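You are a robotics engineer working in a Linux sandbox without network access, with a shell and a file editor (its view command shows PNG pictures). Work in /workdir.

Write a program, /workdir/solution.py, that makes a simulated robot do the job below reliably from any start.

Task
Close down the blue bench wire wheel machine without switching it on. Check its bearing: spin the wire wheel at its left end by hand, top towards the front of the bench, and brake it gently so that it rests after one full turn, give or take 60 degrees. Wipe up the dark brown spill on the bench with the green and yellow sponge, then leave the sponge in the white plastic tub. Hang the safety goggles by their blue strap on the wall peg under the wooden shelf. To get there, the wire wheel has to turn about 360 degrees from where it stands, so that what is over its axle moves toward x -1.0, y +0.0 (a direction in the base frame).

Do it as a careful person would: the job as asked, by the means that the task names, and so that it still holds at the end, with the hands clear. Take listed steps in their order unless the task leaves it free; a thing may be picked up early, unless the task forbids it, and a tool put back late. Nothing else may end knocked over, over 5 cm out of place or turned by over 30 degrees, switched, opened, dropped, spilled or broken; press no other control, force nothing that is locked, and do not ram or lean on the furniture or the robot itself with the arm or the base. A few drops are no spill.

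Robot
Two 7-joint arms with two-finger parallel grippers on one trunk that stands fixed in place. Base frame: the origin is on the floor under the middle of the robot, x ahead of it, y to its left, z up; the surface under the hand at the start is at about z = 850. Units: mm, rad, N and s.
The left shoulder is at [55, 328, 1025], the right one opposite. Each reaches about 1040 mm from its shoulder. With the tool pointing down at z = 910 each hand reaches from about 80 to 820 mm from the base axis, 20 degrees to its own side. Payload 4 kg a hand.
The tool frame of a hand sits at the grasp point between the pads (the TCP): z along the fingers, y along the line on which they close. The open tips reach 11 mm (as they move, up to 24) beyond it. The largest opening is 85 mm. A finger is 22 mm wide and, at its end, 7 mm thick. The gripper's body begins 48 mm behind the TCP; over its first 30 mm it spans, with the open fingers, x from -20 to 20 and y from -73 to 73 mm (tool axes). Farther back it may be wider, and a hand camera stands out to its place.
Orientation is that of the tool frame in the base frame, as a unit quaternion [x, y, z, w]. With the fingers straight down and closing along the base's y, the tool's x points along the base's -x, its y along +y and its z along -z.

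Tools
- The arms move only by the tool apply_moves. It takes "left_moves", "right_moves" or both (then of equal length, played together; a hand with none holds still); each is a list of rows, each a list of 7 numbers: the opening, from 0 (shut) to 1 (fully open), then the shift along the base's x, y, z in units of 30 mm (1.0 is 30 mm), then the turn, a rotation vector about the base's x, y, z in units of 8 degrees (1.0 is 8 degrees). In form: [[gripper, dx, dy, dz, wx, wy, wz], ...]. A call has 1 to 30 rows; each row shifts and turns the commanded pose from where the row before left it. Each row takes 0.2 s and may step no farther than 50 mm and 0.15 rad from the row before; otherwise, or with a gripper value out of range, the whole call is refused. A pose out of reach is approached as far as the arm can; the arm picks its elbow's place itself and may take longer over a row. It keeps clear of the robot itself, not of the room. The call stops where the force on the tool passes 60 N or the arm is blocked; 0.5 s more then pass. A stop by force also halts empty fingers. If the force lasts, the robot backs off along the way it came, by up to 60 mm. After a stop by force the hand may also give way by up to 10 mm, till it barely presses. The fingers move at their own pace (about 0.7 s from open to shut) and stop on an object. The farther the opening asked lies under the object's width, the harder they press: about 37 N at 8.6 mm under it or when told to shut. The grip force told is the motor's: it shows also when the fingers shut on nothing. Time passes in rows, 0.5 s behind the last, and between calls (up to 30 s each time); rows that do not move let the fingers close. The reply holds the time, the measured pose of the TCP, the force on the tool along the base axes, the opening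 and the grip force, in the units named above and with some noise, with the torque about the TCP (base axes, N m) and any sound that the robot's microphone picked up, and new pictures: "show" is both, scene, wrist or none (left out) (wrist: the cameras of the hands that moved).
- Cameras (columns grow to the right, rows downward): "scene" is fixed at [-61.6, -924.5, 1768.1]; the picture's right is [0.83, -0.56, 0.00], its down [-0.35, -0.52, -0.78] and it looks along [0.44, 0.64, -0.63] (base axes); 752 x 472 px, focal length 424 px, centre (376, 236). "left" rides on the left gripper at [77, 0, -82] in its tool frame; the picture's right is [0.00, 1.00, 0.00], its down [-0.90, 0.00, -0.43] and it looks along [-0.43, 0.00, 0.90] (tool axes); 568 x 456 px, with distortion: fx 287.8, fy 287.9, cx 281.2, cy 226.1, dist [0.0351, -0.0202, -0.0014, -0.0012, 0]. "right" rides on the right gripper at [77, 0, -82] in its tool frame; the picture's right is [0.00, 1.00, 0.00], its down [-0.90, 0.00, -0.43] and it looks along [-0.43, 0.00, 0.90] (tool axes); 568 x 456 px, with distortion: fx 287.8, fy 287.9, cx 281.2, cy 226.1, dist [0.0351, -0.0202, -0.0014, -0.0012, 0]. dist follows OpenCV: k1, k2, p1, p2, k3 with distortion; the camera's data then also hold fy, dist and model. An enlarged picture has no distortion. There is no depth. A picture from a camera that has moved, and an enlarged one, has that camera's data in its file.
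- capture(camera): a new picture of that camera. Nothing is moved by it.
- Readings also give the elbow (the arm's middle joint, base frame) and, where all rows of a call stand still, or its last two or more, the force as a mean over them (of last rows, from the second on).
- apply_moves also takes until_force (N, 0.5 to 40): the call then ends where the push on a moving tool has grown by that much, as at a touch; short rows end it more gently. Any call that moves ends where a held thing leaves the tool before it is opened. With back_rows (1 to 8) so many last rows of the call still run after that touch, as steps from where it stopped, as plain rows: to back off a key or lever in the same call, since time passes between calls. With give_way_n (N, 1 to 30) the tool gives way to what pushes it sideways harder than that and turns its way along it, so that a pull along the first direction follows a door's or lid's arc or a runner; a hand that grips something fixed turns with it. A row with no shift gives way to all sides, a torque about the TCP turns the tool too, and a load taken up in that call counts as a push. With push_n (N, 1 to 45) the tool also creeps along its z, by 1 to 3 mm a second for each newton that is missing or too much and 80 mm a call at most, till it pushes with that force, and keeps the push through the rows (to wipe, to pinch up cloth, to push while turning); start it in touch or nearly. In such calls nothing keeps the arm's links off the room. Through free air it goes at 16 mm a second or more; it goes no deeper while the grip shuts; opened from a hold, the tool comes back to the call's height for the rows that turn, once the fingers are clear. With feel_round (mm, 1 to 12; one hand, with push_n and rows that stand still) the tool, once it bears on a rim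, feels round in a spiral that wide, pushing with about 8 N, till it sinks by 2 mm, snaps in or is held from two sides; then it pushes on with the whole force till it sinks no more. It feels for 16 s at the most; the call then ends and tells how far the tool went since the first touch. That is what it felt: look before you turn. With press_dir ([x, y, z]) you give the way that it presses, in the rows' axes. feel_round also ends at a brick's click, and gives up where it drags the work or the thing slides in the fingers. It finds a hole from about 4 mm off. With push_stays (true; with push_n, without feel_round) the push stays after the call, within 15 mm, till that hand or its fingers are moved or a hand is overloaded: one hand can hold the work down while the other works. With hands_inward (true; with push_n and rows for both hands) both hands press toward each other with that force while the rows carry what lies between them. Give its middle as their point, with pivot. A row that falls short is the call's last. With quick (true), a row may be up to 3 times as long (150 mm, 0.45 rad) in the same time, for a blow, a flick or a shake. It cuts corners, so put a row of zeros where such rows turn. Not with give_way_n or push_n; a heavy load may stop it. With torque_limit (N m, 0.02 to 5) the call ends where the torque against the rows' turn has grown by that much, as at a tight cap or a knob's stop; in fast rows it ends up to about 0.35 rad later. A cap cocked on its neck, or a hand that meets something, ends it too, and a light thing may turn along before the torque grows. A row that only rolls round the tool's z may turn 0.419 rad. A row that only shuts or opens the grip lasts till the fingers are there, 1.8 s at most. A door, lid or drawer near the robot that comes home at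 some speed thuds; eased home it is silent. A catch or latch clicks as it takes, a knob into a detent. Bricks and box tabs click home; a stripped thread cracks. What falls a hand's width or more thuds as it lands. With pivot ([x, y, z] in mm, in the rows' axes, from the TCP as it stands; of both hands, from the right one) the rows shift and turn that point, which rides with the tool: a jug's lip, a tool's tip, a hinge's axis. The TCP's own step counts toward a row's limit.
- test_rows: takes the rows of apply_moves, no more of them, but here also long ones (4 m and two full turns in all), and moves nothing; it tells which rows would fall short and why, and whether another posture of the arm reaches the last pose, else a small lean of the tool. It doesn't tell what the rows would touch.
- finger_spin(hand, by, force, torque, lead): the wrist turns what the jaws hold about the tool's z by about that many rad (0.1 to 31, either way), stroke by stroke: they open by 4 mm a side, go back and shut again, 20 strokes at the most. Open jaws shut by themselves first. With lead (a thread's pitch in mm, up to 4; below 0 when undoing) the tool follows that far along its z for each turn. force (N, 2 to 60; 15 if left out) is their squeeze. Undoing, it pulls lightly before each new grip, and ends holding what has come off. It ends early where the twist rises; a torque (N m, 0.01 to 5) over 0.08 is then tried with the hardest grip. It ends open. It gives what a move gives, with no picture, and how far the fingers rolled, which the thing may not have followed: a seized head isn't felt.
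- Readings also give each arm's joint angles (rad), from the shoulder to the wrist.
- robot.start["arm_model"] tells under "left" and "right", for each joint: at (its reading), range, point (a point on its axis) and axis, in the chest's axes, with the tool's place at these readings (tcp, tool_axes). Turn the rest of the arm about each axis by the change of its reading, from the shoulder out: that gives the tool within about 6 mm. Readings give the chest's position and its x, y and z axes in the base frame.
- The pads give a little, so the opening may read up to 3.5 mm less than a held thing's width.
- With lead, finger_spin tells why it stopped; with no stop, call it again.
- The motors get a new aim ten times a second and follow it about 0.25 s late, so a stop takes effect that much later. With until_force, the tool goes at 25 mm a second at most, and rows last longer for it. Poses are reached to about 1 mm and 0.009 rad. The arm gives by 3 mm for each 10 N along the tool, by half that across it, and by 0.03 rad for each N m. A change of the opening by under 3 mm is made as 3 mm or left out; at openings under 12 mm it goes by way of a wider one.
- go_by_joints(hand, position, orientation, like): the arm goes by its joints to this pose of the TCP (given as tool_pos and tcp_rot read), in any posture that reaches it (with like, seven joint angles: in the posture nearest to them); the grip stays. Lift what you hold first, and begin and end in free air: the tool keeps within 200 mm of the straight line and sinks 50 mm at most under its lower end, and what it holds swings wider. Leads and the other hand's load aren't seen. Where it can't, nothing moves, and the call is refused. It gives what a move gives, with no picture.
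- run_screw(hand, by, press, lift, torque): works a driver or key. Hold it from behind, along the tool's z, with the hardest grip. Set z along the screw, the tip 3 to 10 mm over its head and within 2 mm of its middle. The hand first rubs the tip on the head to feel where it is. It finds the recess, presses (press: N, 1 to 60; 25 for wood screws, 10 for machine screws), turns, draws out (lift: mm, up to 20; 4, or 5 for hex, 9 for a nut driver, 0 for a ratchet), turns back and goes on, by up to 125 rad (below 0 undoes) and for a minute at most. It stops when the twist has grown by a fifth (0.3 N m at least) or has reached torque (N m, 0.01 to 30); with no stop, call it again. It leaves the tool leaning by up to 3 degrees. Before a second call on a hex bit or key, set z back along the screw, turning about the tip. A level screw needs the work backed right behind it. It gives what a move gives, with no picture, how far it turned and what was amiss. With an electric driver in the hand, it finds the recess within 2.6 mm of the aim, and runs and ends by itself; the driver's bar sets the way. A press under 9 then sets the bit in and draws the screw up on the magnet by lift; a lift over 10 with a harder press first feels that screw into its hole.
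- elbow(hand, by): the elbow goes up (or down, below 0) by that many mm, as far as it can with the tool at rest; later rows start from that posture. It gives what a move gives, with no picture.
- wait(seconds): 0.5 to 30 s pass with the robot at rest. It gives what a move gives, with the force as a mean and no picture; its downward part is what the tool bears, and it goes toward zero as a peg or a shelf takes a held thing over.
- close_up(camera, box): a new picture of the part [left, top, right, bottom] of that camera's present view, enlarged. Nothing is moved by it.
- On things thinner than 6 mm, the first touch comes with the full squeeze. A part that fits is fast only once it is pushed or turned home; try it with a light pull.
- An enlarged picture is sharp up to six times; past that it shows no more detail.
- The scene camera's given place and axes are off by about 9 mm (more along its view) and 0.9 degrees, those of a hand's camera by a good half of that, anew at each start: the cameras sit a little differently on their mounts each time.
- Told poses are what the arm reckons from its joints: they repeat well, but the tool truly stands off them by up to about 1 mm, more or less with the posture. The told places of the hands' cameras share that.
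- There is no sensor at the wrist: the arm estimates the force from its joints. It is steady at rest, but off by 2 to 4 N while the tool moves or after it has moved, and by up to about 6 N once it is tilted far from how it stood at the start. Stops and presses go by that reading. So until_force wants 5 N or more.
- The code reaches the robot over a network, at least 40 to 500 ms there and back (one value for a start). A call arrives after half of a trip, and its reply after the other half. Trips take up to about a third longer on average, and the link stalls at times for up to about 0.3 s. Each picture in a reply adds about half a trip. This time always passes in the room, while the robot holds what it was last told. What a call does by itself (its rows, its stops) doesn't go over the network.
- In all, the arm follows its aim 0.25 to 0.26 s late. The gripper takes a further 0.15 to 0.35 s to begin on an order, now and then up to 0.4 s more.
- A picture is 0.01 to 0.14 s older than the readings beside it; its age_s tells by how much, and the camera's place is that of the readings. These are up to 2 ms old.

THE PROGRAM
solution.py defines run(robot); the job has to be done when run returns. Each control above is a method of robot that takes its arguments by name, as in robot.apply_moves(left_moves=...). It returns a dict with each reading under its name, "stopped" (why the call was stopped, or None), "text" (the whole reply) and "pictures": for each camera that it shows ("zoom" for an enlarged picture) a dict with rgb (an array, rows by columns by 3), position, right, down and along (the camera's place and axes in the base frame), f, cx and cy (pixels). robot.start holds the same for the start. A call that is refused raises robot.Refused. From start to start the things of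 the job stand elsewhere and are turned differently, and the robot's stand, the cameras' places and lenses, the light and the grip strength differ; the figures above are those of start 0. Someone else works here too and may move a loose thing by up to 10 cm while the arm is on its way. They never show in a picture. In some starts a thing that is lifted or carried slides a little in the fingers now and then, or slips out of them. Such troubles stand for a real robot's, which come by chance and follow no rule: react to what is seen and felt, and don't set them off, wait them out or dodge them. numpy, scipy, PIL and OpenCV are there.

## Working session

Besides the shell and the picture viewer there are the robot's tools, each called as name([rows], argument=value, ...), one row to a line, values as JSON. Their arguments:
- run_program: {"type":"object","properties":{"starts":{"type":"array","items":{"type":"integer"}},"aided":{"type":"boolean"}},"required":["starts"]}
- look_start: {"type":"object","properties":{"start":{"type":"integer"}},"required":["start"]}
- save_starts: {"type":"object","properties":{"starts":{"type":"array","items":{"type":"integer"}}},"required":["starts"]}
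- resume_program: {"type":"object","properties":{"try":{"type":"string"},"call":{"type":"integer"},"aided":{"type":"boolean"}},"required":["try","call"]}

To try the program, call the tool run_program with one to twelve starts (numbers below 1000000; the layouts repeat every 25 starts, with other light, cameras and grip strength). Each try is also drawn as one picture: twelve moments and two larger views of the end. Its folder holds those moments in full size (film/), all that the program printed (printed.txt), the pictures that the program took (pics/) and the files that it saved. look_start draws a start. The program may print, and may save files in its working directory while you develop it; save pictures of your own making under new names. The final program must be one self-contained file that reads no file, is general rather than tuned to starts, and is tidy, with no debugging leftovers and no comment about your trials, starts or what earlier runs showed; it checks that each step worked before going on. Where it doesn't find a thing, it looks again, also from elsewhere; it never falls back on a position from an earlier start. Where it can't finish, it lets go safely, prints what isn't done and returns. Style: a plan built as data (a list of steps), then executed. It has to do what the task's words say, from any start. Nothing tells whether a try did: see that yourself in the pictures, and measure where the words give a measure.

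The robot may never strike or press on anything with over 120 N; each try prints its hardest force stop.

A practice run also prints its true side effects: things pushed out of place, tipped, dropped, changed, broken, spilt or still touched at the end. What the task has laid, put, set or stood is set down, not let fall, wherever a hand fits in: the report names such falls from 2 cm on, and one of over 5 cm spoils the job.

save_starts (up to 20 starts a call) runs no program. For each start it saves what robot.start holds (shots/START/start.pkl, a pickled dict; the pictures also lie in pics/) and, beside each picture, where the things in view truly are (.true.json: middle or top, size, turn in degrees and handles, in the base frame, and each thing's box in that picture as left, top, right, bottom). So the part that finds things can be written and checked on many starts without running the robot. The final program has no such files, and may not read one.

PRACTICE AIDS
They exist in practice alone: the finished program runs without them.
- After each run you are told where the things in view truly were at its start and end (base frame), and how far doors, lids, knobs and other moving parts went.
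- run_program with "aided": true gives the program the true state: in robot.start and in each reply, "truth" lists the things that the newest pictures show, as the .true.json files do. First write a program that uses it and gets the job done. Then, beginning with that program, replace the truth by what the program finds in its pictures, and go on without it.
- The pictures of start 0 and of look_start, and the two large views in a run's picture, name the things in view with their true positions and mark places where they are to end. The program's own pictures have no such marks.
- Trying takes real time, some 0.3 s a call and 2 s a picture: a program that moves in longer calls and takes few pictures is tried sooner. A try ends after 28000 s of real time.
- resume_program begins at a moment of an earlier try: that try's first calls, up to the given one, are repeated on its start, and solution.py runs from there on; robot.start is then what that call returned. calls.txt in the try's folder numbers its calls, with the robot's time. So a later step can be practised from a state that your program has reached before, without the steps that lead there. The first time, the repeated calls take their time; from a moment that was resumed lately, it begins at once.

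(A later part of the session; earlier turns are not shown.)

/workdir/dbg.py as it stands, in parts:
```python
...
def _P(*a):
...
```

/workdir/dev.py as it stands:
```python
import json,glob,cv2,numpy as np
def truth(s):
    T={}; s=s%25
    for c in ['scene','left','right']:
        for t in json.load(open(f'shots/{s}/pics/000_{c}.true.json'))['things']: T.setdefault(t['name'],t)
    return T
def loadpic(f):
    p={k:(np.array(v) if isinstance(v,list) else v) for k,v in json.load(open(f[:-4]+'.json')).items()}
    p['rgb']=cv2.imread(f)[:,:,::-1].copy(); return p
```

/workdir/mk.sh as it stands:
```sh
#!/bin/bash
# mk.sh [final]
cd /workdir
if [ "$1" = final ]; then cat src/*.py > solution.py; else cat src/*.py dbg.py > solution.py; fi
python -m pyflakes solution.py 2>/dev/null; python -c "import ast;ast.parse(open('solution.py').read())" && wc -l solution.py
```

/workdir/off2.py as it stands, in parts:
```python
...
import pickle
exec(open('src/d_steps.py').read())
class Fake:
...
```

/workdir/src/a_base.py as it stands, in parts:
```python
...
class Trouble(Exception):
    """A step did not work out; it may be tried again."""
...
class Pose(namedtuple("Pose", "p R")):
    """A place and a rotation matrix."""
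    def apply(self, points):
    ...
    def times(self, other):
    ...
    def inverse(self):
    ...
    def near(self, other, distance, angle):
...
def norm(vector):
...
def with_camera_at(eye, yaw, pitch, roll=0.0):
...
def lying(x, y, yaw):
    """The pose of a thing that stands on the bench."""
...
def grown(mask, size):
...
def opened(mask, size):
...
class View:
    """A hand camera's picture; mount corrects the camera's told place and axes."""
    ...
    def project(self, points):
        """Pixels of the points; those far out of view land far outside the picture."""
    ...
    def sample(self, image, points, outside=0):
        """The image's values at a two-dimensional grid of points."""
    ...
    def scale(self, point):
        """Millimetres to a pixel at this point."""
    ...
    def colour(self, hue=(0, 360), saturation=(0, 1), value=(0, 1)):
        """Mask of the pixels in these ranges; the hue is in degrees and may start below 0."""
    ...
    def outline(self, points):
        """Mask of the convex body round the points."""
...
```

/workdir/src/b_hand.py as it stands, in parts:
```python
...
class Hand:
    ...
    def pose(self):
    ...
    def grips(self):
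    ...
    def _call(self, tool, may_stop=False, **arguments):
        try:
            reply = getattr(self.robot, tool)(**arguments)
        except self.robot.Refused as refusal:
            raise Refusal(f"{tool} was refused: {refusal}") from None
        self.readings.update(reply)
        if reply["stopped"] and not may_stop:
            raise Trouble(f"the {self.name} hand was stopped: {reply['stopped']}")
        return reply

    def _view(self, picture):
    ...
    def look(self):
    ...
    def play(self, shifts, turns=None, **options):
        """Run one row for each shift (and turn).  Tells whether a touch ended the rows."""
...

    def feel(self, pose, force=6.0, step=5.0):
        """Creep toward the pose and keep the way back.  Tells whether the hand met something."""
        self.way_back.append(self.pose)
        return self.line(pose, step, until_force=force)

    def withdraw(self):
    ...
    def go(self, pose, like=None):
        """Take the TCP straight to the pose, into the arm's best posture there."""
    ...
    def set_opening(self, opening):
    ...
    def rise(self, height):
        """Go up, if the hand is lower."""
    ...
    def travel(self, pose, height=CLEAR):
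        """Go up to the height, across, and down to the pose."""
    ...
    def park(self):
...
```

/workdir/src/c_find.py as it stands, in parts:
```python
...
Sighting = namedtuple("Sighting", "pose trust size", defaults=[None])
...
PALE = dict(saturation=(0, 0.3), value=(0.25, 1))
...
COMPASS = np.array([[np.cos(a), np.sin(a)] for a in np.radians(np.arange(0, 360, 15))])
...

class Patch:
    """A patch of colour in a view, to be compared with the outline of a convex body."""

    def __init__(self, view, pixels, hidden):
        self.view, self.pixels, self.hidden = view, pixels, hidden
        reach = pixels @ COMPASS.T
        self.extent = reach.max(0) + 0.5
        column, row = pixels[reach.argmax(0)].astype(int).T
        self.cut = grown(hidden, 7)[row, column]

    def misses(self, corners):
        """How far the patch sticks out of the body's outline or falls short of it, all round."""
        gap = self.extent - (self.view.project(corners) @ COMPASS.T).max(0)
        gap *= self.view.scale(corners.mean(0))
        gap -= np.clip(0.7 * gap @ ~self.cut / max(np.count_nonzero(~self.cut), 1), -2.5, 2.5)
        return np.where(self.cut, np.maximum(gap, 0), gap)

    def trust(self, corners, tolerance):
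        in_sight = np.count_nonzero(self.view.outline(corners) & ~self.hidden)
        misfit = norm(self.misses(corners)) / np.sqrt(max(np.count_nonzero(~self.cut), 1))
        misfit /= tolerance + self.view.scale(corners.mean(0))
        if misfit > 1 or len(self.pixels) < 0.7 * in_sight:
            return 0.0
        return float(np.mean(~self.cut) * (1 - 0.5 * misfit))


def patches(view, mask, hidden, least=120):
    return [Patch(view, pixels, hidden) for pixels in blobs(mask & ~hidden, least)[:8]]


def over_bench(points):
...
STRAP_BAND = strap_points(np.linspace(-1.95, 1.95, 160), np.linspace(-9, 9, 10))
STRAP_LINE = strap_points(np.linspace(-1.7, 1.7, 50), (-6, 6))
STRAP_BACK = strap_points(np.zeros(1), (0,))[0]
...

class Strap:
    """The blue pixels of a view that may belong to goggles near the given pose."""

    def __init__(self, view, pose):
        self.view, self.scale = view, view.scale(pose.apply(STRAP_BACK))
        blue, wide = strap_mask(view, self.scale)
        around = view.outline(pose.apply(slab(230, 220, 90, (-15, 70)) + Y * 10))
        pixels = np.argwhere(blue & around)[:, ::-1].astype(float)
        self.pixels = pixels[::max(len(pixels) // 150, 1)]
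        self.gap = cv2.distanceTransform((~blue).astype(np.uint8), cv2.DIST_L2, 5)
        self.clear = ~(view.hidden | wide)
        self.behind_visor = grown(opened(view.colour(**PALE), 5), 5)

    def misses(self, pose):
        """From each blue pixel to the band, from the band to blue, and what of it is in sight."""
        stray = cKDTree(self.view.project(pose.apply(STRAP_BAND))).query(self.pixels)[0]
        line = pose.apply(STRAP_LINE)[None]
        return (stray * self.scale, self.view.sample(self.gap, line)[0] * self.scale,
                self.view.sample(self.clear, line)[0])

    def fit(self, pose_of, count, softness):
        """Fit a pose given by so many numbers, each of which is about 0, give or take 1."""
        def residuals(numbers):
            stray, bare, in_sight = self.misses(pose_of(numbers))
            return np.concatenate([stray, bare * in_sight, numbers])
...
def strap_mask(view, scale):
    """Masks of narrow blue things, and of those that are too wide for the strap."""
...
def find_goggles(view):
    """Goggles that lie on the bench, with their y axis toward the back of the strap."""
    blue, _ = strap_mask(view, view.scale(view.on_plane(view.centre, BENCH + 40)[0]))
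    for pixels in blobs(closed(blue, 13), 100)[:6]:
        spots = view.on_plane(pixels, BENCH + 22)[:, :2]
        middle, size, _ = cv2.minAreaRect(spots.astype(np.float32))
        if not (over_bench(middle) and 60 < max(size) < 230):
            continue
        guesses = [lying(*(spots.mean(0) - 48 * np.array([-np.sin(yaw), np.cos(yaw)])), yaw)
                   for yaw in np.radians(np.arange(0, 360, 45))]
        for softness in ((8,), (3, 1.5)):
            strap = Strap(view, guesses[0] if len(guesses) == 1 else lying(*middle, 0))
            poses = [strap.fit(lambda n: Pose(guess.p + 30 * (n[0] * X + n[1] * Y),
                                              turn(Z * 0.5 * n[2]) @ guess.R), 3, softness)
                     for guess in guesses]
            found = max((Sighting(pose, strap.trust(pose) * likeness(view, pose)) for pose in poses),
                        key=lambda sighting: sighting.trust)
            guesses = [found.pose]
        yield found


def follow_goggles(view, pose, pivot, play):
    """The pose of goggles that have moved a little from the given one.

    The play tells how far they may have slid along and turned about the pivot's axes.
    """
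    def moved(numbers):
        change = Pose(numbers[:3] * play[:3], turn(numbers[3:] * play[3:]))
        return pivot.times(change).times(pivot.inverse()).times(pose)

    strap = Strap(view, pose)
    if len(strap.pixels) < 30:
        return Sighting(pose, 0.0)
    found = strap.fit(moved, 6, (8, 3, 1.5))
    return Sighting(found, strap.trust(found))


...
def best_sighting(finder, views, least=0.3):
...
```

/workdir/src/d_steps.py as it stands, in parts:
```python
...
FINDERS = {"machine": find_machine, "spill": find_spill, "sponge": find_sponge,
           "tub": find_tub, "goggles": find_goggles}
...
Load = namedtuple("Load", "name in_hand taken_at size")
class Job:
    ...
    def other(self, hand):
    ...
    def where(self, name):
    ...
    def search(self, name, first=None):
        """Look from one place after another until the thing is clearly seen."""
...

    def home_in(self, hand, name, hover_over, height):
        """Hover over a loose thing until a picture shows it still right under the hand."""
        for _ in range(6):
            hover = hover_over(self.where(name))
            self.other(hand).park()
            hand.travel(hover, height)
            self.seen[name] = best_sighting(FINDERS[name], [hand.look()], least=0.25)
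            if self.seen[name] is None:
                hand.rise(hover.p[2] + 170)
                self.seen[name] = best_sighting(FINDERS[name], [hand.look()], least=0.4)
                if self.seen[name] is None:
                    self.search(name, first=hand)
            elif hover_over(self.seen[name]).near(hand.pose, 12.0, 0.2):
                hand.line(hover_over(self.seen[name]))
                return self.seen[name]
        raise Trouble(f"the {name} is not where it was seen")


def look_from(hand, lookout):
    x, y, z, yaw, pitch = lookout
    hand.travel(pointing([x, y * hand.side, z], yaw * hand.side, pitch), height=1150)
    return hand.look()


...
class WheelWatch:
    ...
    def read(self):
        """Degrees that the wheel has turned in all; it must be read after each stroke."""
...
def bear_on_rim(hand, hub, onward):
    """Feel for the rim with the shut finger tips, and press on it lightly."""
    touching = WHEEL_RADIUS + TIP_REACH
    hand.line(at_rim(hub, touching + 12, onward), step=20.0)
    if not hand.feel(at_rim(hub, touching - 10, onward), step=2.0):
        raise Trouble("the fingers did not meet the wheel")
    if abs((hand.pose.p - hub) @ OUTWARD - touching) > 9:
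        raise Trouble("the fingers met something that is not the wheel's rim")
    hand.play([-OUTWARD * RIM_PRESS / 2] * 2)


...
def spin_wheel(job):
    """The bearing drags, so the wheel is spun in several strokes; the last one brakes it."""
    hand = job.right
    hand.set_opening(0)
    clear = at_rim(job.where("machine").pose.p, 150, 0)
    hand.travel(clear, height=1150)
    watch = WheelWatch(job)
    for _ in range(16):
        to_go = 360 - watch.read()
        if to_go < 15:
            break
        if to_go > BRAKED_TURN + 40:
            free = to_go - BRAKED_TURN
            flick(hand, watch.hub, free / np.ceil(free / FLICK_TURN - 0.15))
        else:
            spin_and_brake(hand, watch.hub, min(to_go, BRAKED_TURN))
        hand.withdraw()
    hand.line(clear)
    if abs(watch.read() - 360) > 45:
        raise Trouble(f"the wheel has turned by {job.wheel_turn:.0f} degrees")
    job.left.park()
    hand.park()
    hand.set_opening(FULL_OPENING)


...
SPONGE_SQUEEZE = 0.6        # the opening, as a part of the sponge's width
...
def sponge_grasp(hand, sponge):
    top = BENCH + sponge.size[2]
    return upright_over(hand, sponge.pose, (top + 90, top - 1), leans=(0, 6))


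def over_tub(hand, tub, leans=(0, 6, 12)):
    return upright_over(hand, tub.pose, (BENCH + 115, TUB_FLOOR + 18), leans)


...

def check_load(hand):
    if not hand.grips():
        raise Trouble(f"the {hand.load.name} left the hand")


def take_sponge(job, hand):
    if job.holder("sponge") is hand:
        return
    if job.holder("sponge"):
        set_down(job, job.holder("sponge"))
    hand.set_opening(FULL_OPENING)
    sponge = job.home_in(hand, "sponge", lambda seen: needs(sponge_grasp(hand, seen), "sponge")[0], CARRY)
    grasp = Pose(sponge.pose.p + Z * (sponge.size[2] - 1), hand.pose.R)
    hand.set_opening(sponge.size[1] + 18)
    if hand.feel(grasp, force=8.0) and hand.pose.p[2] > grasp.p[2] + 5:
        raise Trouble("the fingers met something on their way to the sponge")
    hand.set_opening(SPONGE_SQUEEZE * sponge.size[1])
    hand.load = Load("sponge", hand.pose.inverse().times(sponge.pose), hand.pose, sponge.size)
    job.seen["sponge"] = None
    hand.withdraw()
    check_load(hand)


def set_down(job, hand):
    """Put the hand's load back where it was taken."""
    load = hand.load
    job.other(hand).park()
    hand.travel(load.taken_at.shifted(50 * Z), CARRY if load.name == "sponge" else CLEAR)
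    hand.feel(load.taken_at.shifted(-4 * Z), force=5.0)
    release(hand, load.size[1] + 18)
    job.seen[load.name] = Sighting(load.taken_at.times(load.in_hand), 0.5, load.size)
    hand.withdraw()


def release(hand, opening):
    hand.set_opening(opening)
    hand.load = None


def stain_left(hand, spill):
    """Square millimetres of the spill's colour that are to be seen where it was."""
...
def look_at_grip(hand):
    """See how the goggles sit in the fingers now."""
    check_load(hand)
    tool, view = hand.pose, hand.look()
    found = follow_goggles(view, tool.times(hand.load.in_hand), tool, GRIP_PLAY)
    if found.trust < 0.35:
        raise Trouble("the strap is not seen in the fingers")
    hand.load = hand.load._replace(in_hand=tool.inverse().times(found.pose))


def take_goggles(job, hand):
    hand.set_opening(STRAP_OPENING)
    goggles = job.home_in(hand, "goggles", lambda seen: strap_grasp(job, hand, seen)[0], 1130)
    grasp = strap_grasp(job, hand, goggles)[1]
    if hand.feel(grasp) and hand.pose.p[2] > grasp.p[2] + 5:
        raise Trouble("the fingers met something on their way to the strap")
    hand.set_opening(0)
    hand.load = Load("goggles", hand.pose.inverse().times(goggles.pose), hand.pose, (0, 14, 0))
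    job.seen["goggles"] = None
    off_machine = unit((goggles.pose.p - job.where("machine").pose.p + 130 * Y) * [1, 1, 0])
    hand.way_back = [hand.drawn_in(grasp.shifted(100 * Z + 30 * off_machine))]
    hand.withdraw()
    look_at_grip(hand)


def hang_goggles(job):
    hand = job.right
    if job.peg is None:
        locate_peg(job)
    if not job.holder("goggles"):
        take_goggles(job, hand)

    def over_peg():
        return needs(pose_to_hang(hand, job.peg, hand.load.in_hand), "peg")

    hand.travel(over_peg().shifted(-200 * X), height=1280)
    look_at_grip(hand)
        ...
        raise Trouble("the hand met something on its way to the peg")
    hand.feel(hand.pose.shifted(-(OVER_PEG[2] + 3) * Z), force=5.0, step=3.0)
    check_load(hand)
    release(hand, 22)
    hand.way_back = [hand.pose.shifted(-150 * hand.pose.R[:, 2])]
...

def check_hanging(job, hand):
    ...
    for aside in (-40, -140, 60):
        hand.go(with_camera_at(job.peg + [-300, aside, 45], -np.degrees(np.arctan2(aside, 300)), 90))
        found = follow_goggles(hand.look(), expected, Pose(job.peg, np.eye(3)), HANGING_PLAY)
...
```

View /workdir/v/m.png

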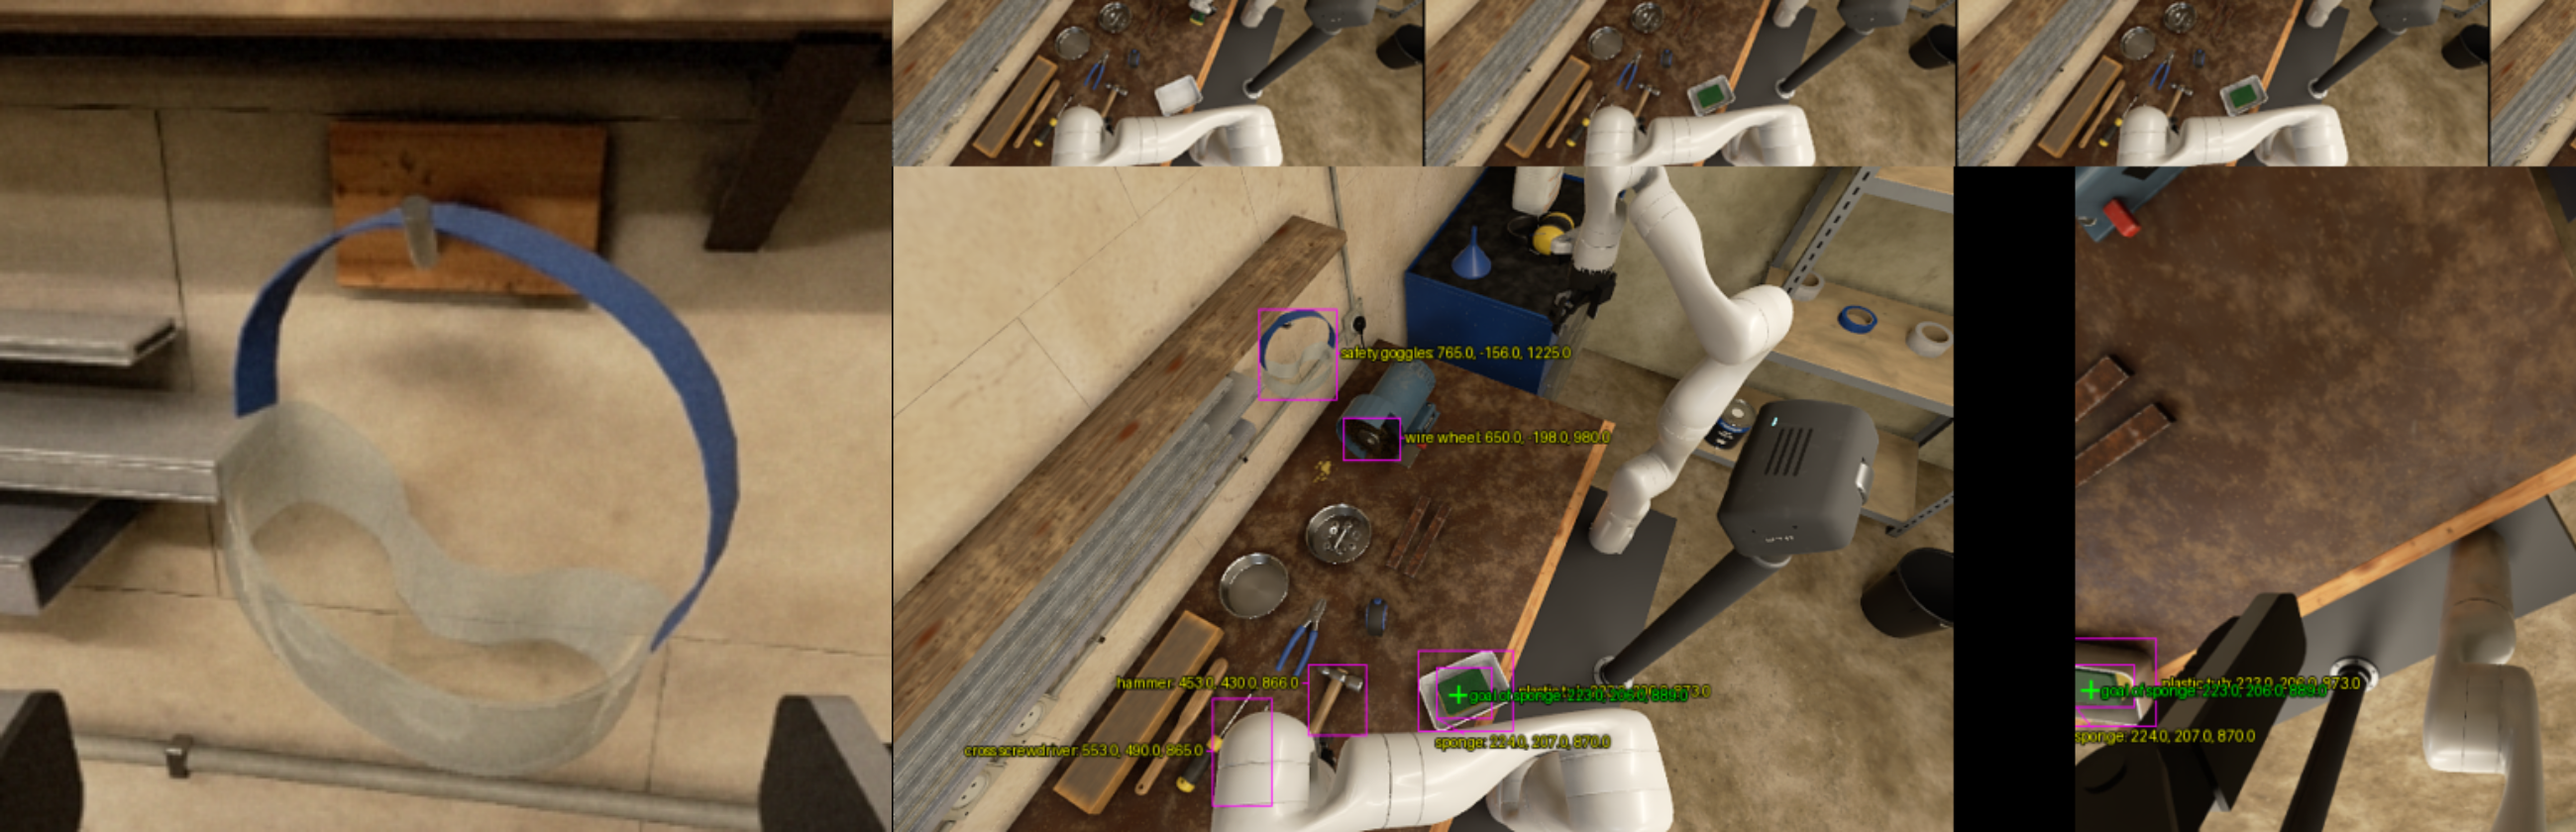

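```bash
cd /workdir && cat > ed.py <<'E'
def rep(f,old,new):
    p='src/'+{'a':'a_base','b':'b_hand','c':'c_find','d':'d_steps'}[f]+'.py'
    s=open(p).read(); assert s.count(old)==1,(s.count(old),old); open(p,'w').write(s.replace(old,new))
def between(f,start,end,new):
    p='src/'+{'a':'a_base','b':'b_hand','c':'c_find','d':'d_steps'}[f]+'.py'
    s=open(p).read(); assert s.count(start)==1,(s.count(start),start); i=s.index(start); j=s.index(end,i) if end else len(s)
    open(p,'w').write(s[:i]+new+s[j:])
E
python - <<'E'
from ed import *
between('c','class Patch:','def patches(','''class Patch:
    """A patch of colour in a view, to be compared with the outline of a convex body."""

    def __init__(self, view, pixels, hidden):
        self.view, self.pixels, self.hidden = view, pixels, hidden
        reach = pixels @ COMPASS.T
        self.extent = reach.max(0) + 0.5
        column, row = pixels[reach.argmax(0)].astype(int).T
        self.cut = grown(hidden, 7)[row, column]

    def misses(self, corners, cut=None):
        """How far the patch sticks out of the body's outline or falls short of it, all round."""
        cut = self.cut if cut is None else cut
        gap = self.extent - (self.view.project(corners) @ COMPASS.T).max(0)
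        gap *= self.view.scale(corners.mean(0))
        gap -= np.clip(0.7 * gap @ ~cut / max(np.count_nonzero(~cut), 1), -2.5, 2.5)
        return np.where(cut, np.maximum(gap, 0), gap)

    def trust(self, corners, tolerance):
        outermost = corners[(self.view.project(corners) @ COMPASS.T).argmax(0)]
        cut = self.cut | (self.view.sample(self.hidden, outermost[None], outside=1)[0] > 0.5)
        in_sight = np.count_nonzero(self.view.outline(corners) & ~self.hidden)
        misfit = norm(self.misses(corners, cut)) / np.sqrt(max(np.count_nonzero(~cut), 1))
        misfit /= tolerance + self.view.scale(corners.mean(0))
        if misfit > 1 or len(self.pixels) < 0.7 * in_sight:
            return 0.0
        return float(np.mean(~cut) * (1 - 0.5 * misfit))


''')
between('c','class Strap:','    def misses(self, pose)','''class Strap:
    """The blue pixels of a view that lie within reach of the strap of goggles at the given pose."""

    def __init__(self, view, pose, reach):
        self.view, self.scale = view, view.scale(pose.apply(STRAP_BACK))
        blue, wide = strap_mask(view, self.scale)
        pixels = np.argwhere(blue)[:, ::-1].astype(float)
        pixels = pixels[self._stray(pixels, pose) < reach]
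        self.pixels = pixels[::max(len(pixels) // 150, 1)]
        self.gap = cv2.distanceTransform((~blue).astype(np.uint8), cv2.DIST_L2, 5)
        self.clear = ~(view.hidden | wide)
        self.behind_visor = grown(opened(view.colour(**PALE), 5), 5)

    def _stray(self, pixels, pose):
        return cKDTree(self.view.project(pose.apply(STRAP_BAND))).query(pixels)[0] * self.scale

''')
rep('c','''        stray = cKDTree(self.view.project(pose.apply(STRAP_BAND))).query(self.pixels)[0]
        line = pose.apply(STRAP_LINE)[None]
        return (stray * self.scale, self.view''','''        line = pose.apply(STRAP_LINE)[None]
        return (self._stray(self.pixels, pose), self.view''')
rep('c','''        for softness in ((8,), (3, 1.5)):
            strap = Strap(view, guesses[0] if len(guesses) == 1 else lying(*middle, 0))
''','''        for softness, reach in (((8,), 130), ((3, 1.5), 30)):
            strap = Strap(view, guesses[0], reach)
''')
rep('c','''    strap = Strap(view, pose)
''','''    strap = Strap(view, pose, reach=10 + 2 * play[0])
''')
rep('b','''        self.readings.update(reply)
''','''        self.readings.update(reply)
        if self.load and not self.grips():
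            lost, self.load = self.load, None
            raise Trouble(f"the {lost.name} left the {self.name} hand")
''')
between('d','def check_load(hand):','def take_sponge','''def seize(hand, opening, name, sighting):
    hand.set_opening(opening)
    if not hand.grips():
        raise Trouble(f"the fingers missed the {name}")
    hand.load = Load(name, hand.pose.inverse().times(sighting.pose), hand.pose, sighting.size)


def release(hand, opening):
    hand.load = None
    hand.set_opening(opening)


''')
rep('d','''    hand.set_opening(SPONGE_SQUEEZE * sponge.size[1])
    hand.load = Load("sponge", hand.pose.inverse().times(sponge.pose), hand.pose, sponge.size)
    job.seen["sponge"] = None
    hand.withdraw()
    check_load(hand)
''','''    job.seen["sponge"] = None
    seize(hand, SPONGE_SQUEEZE * sponge.size[1], "sponge", sponge)
    hand.withdraw()
''')
rep('d','''def release(hand, opening):
    hand.set_opening(opening)
    hand.load = None


''','')
rep('d','''    hand.withdraw()
    check_load(hand)


def wipe''','''    hand.withdraw()


def wipe''')
rep('d','''force=5.0)
    check_load(hand)
    if hand.pose.p[2] > resting''','''force=5.0)
    if hand.pose.p[2] > resting''')
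rep('d','''    check_load(hand)
    tool, view''','''    tool, view''')
rep('d','''    hand.set_opening(0)
    hand.load = Load("goggles", hand.pose.inverse().times(goggles.pose), hand.pose, (0, 14, 0))
    job.seen["goggles"] = None
''','''    job.seen["goggles"] = None
    seize(hand, 0, "goggles", goggles._replace(size=(0, 14, 0)))
''')
rep('d','''force=5.0, step=3.0)
    check_load(hand)
''','''force=10.0, step=3.0)
''')
s=open('src/d_steps.py').read().replace(', force=5.0)',')').replace('hand.feel(grasp, force=8.0)','hand.feel(grasp)'); open('src/d_steps.py','w').write(s)
rep('b','def feel(self, pose, force=6.0, step=5.0)','def feel(self, pose, force=8.0, step=5.0)')
rep('d','onward), step=2.0):','onward), force=6.0, step=2.0):')
rep('d','leans=(0, 6, 12)):','leans=(0, 6, -6, 12, -12, -18)):')
rep('d','(top + 90, top - 1), leans=(0, 6))','(top + 90, top - 1), leans=(0, 6, -6))')
rep('d','        hand.go(with_camera_at(job.peg + [-300','        hand.line(with_camera_at(job.peg + [-300')
between('d','    def home_in(','def look_from','''    def home_in(self, hand, name, hover_over, height):
        """Hover over a loose thing until a picture shows that it still lies under the hand."""
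        for _ in range(6):
            before = self.where(name)
            hover = hover_over(before)
            self.other(hand).park()
            hand.travel(hover, height)
            now = best_sighting(FINDERS[name], [hand.look()], least=0.25)
            if now is None:
                hand.rise(hover.p[2] + 170)
                now = best_sighting(FINDERS[name], [hand.look()], least=0.4)
            self.seen[name] = now
            if now is None:
                self.search(name, first=hand)
            elif norm(now.pose.p - before.pose.p) < 8 and hover_over(now).near(hover, 20.0, 0.2):
                hand.line(hover_over(now))
                return now
        raise Trouble(f"the {name} is not where it was seen")


''')
E
cat >> dbg.py <<'E'
import pickle as _pk
_vi = View.__init__
def _init(s, picture, tool, opening, mount):
    _vi(s, picture, tool, opening, mount); s.mount = mount
View.__init__ = _init
_dn = [0]
def _plain(x):
    if isinstance(x, View): return ("View", dict(x.picture), _plain(x.tool), x.opening, x.mount)
    if isinstance(x, Pose): return ("Pose", x.p, x.R)
    if isinstance(x, list): return [_plain(y) for y in x]
    return getattr(x, "__name__", x)
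def _dump(name):
    f = globals()[name]
    def g(*a, **k):
        if not (name == "best_sighting" and len(a[1]) > 1):
            _dn[0] += 1; _pk.dump(([_plain(x) for x in a], k, dict(_T)), open(f"d{_dn[0]:02d}_{name[:4]}.pkl", "wb")); _P("# dump", _dn[0])
        return f(*a, **k)
    globals()[name] = g
for _n in ["best_sighting", "follow_goggles"]: _dump(_n)
E
cat >> off.py <<'E'
import pickle
def _un(x):
    if isinstance(x,tuple) and isinstance(x[0],str) and x[0]=='View': return View(x[1],_un(x[2]),x[3],x[4])
    if isinstance(x,tuple) and isinstance(x[0],str) and x[0]=='Pose': return Pose(x[1],x[2])
    if isinstance(x,list): return [_un(y) for y in x]
    if isinstance(x,str): return globals()[x]
    return x
def undump(d,n):
    a,k,T=pickle.load(open(glob.glob(f'runs/{d}/d{n:02d}_*.pkl')[0],'rb')); return [_un(x) for x in a],k,T
E
./mk.sh; cat t2.py | head -30
```

```text
1451 solution.py
from off import *
from mont import mont
import sys
ims=[]
def draw(v,xs):
    im=v.rgb[:,:,::-1].copy(); im[v.hidden,2]=120
    for x in xs:
        for p in v.project(x.pose.apply(STRAP_LINE)): cv2.circle(im,tuple(np.int32(p)),1,(0,255,255),-1)
        for p in v.project(x.pose.apply(VISOR)): cv2.circle(im,tuple(np.int32(p)),1,(0,0,255),-1)
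    return im
for s in [11,12,16,3]:
    T=truth(s); V=[]
    for h in ['right','left']:
        vs=[mkview(f) for f in sorted(glob.glob(f'runs/009_start{s}/pics/*_{h}.png'))[:4]]
        m=find_mount(vs); V+=[v.remounted(m) for v in vs]
    n='safety goggles'; t=time.time()
    R=[list(find_goggles(v)) for v in V]
    print(s,[(i,round(x.trust,2),err(x,T,n).round().astype(int).tolist()) for i,r in enumerate(R) for x in r if x.trust>0.1],round(time.time()-t,1))
    if s in (12,3): ims+=[draw(v,[x for x in r if x.trust>0.1]) for v,r in zip(V[:4],R)]
cv2.imwrite('v/m.png',mont(ims,4,0.8))
```

```bash
cd /workdir && python - <<'E'
from ed import *
rep('c','''        for softness, reach in (((8,), 130), ((3, 1.5), 30)):
            strap = Strap(view, guesses[0], reach)
''','''        found = Sighting(lying(*middle, 0), 0.0)
        for softness, reach in (((8,), 90), ((3, 1.5), 25)):
            strap = Strap(view, found.pose, reach)
''')
E
./mk.sh; python t2.py; cat t4.py | head -20; python t14.py 2>&1 | tail -3
```

```text
1452 solution.py
11 [(0, 0.17, [359, 682, 84]), (0, 0.77, [-2, 0, -7]), (0, 0.24, [472, 133, -59]), (1, 1.0, [-1, 1, -3]), (1, 0.25, [-159, -313, -4]), (2, 0.34, [420, 117, -62]), (3, 0.23, [377, 103, 85]), (3, 0.17, [-21, 6, -48]), (4, 0.19, [359, 684, 28])] 8.4
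12 [(0, 1.0, [-1, 0, 0]), (0, 0.26, [251, -223, 180]), (1, 0.91, [-1, -1, -1]), (2, 0.66, [-1, 0, -1]), (3, 0.5, [-1, -1, -2])] 8.9
16 [(0, 0.64, [-1, -1, 0]), (1, 1.0, [0, -1, -2]), (1, 0.19, [27, 702, -14]), (1, 0.14, [-249, -99, -133]), (2, 0.16, [147, 790, -25]), (2, 0.24, [388, 220, 34]), (2, 0.39, [0, 0, -15]), (3, 0.38, [25, -1, 92]), (3, 0.1, [314, 142, -168]), (3, 0.19, [-254, 160, -124]), (4, 0.13, [52, 586, -45]), (5, 0.15, [24, 603, -75]), (5, 0.15, [24, 603, -75]), (7, 0.13, [243, 752, 43])] 9.2
3 [(0, 0.59, [1, 2, -2]), (2, 0.64, [2, 0, 0]), (6, 0.1, [177, 212, 114]), (6, 0.1, [142, 223, 169]), (7, 0.2, [114, 858, -83])] 5.7
from off import *
import pickle
for s in range(25):
    T=truth(s); V=[mkview(f'shots/{s}/pics/000_{h}.png') for h in ('right','left')]; o=f'{s:2d}'
    for n,f in FIND.items():
        xs=sorted([x for v in V for x in f(v) if x and x.trust>0.2],key=lambda x:-x.trust)
        good=[x for x in xs if norm(err(x,T,n)[:2])<25 and abs(err(x,T,n)[2])<25]; bad=[x for x in xs if not any(x is g for g in good)]
        o+=f" | {n[-6:]} {good[0].trust if good else 0:.2f}"+(f" BAD {bad[0].trust:.2f} {err(bad[0],T,n).round().astype(int)}" if bad else '')
    H=np.array(T['wire wheel']['pivot'])
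    o+=' spill '+str([(round(float(x.trust),2),(x.pose.p-H)[:2].round().astype(int).tolist()) for v in V for x in find_spill(v)])
    print(o)
  File "/workdir/t14.py", line 8, in <module>
    st=Strap(v,pose)
TypeError: Strap.__init__() missing 1 required positional argument: 'reach'
```

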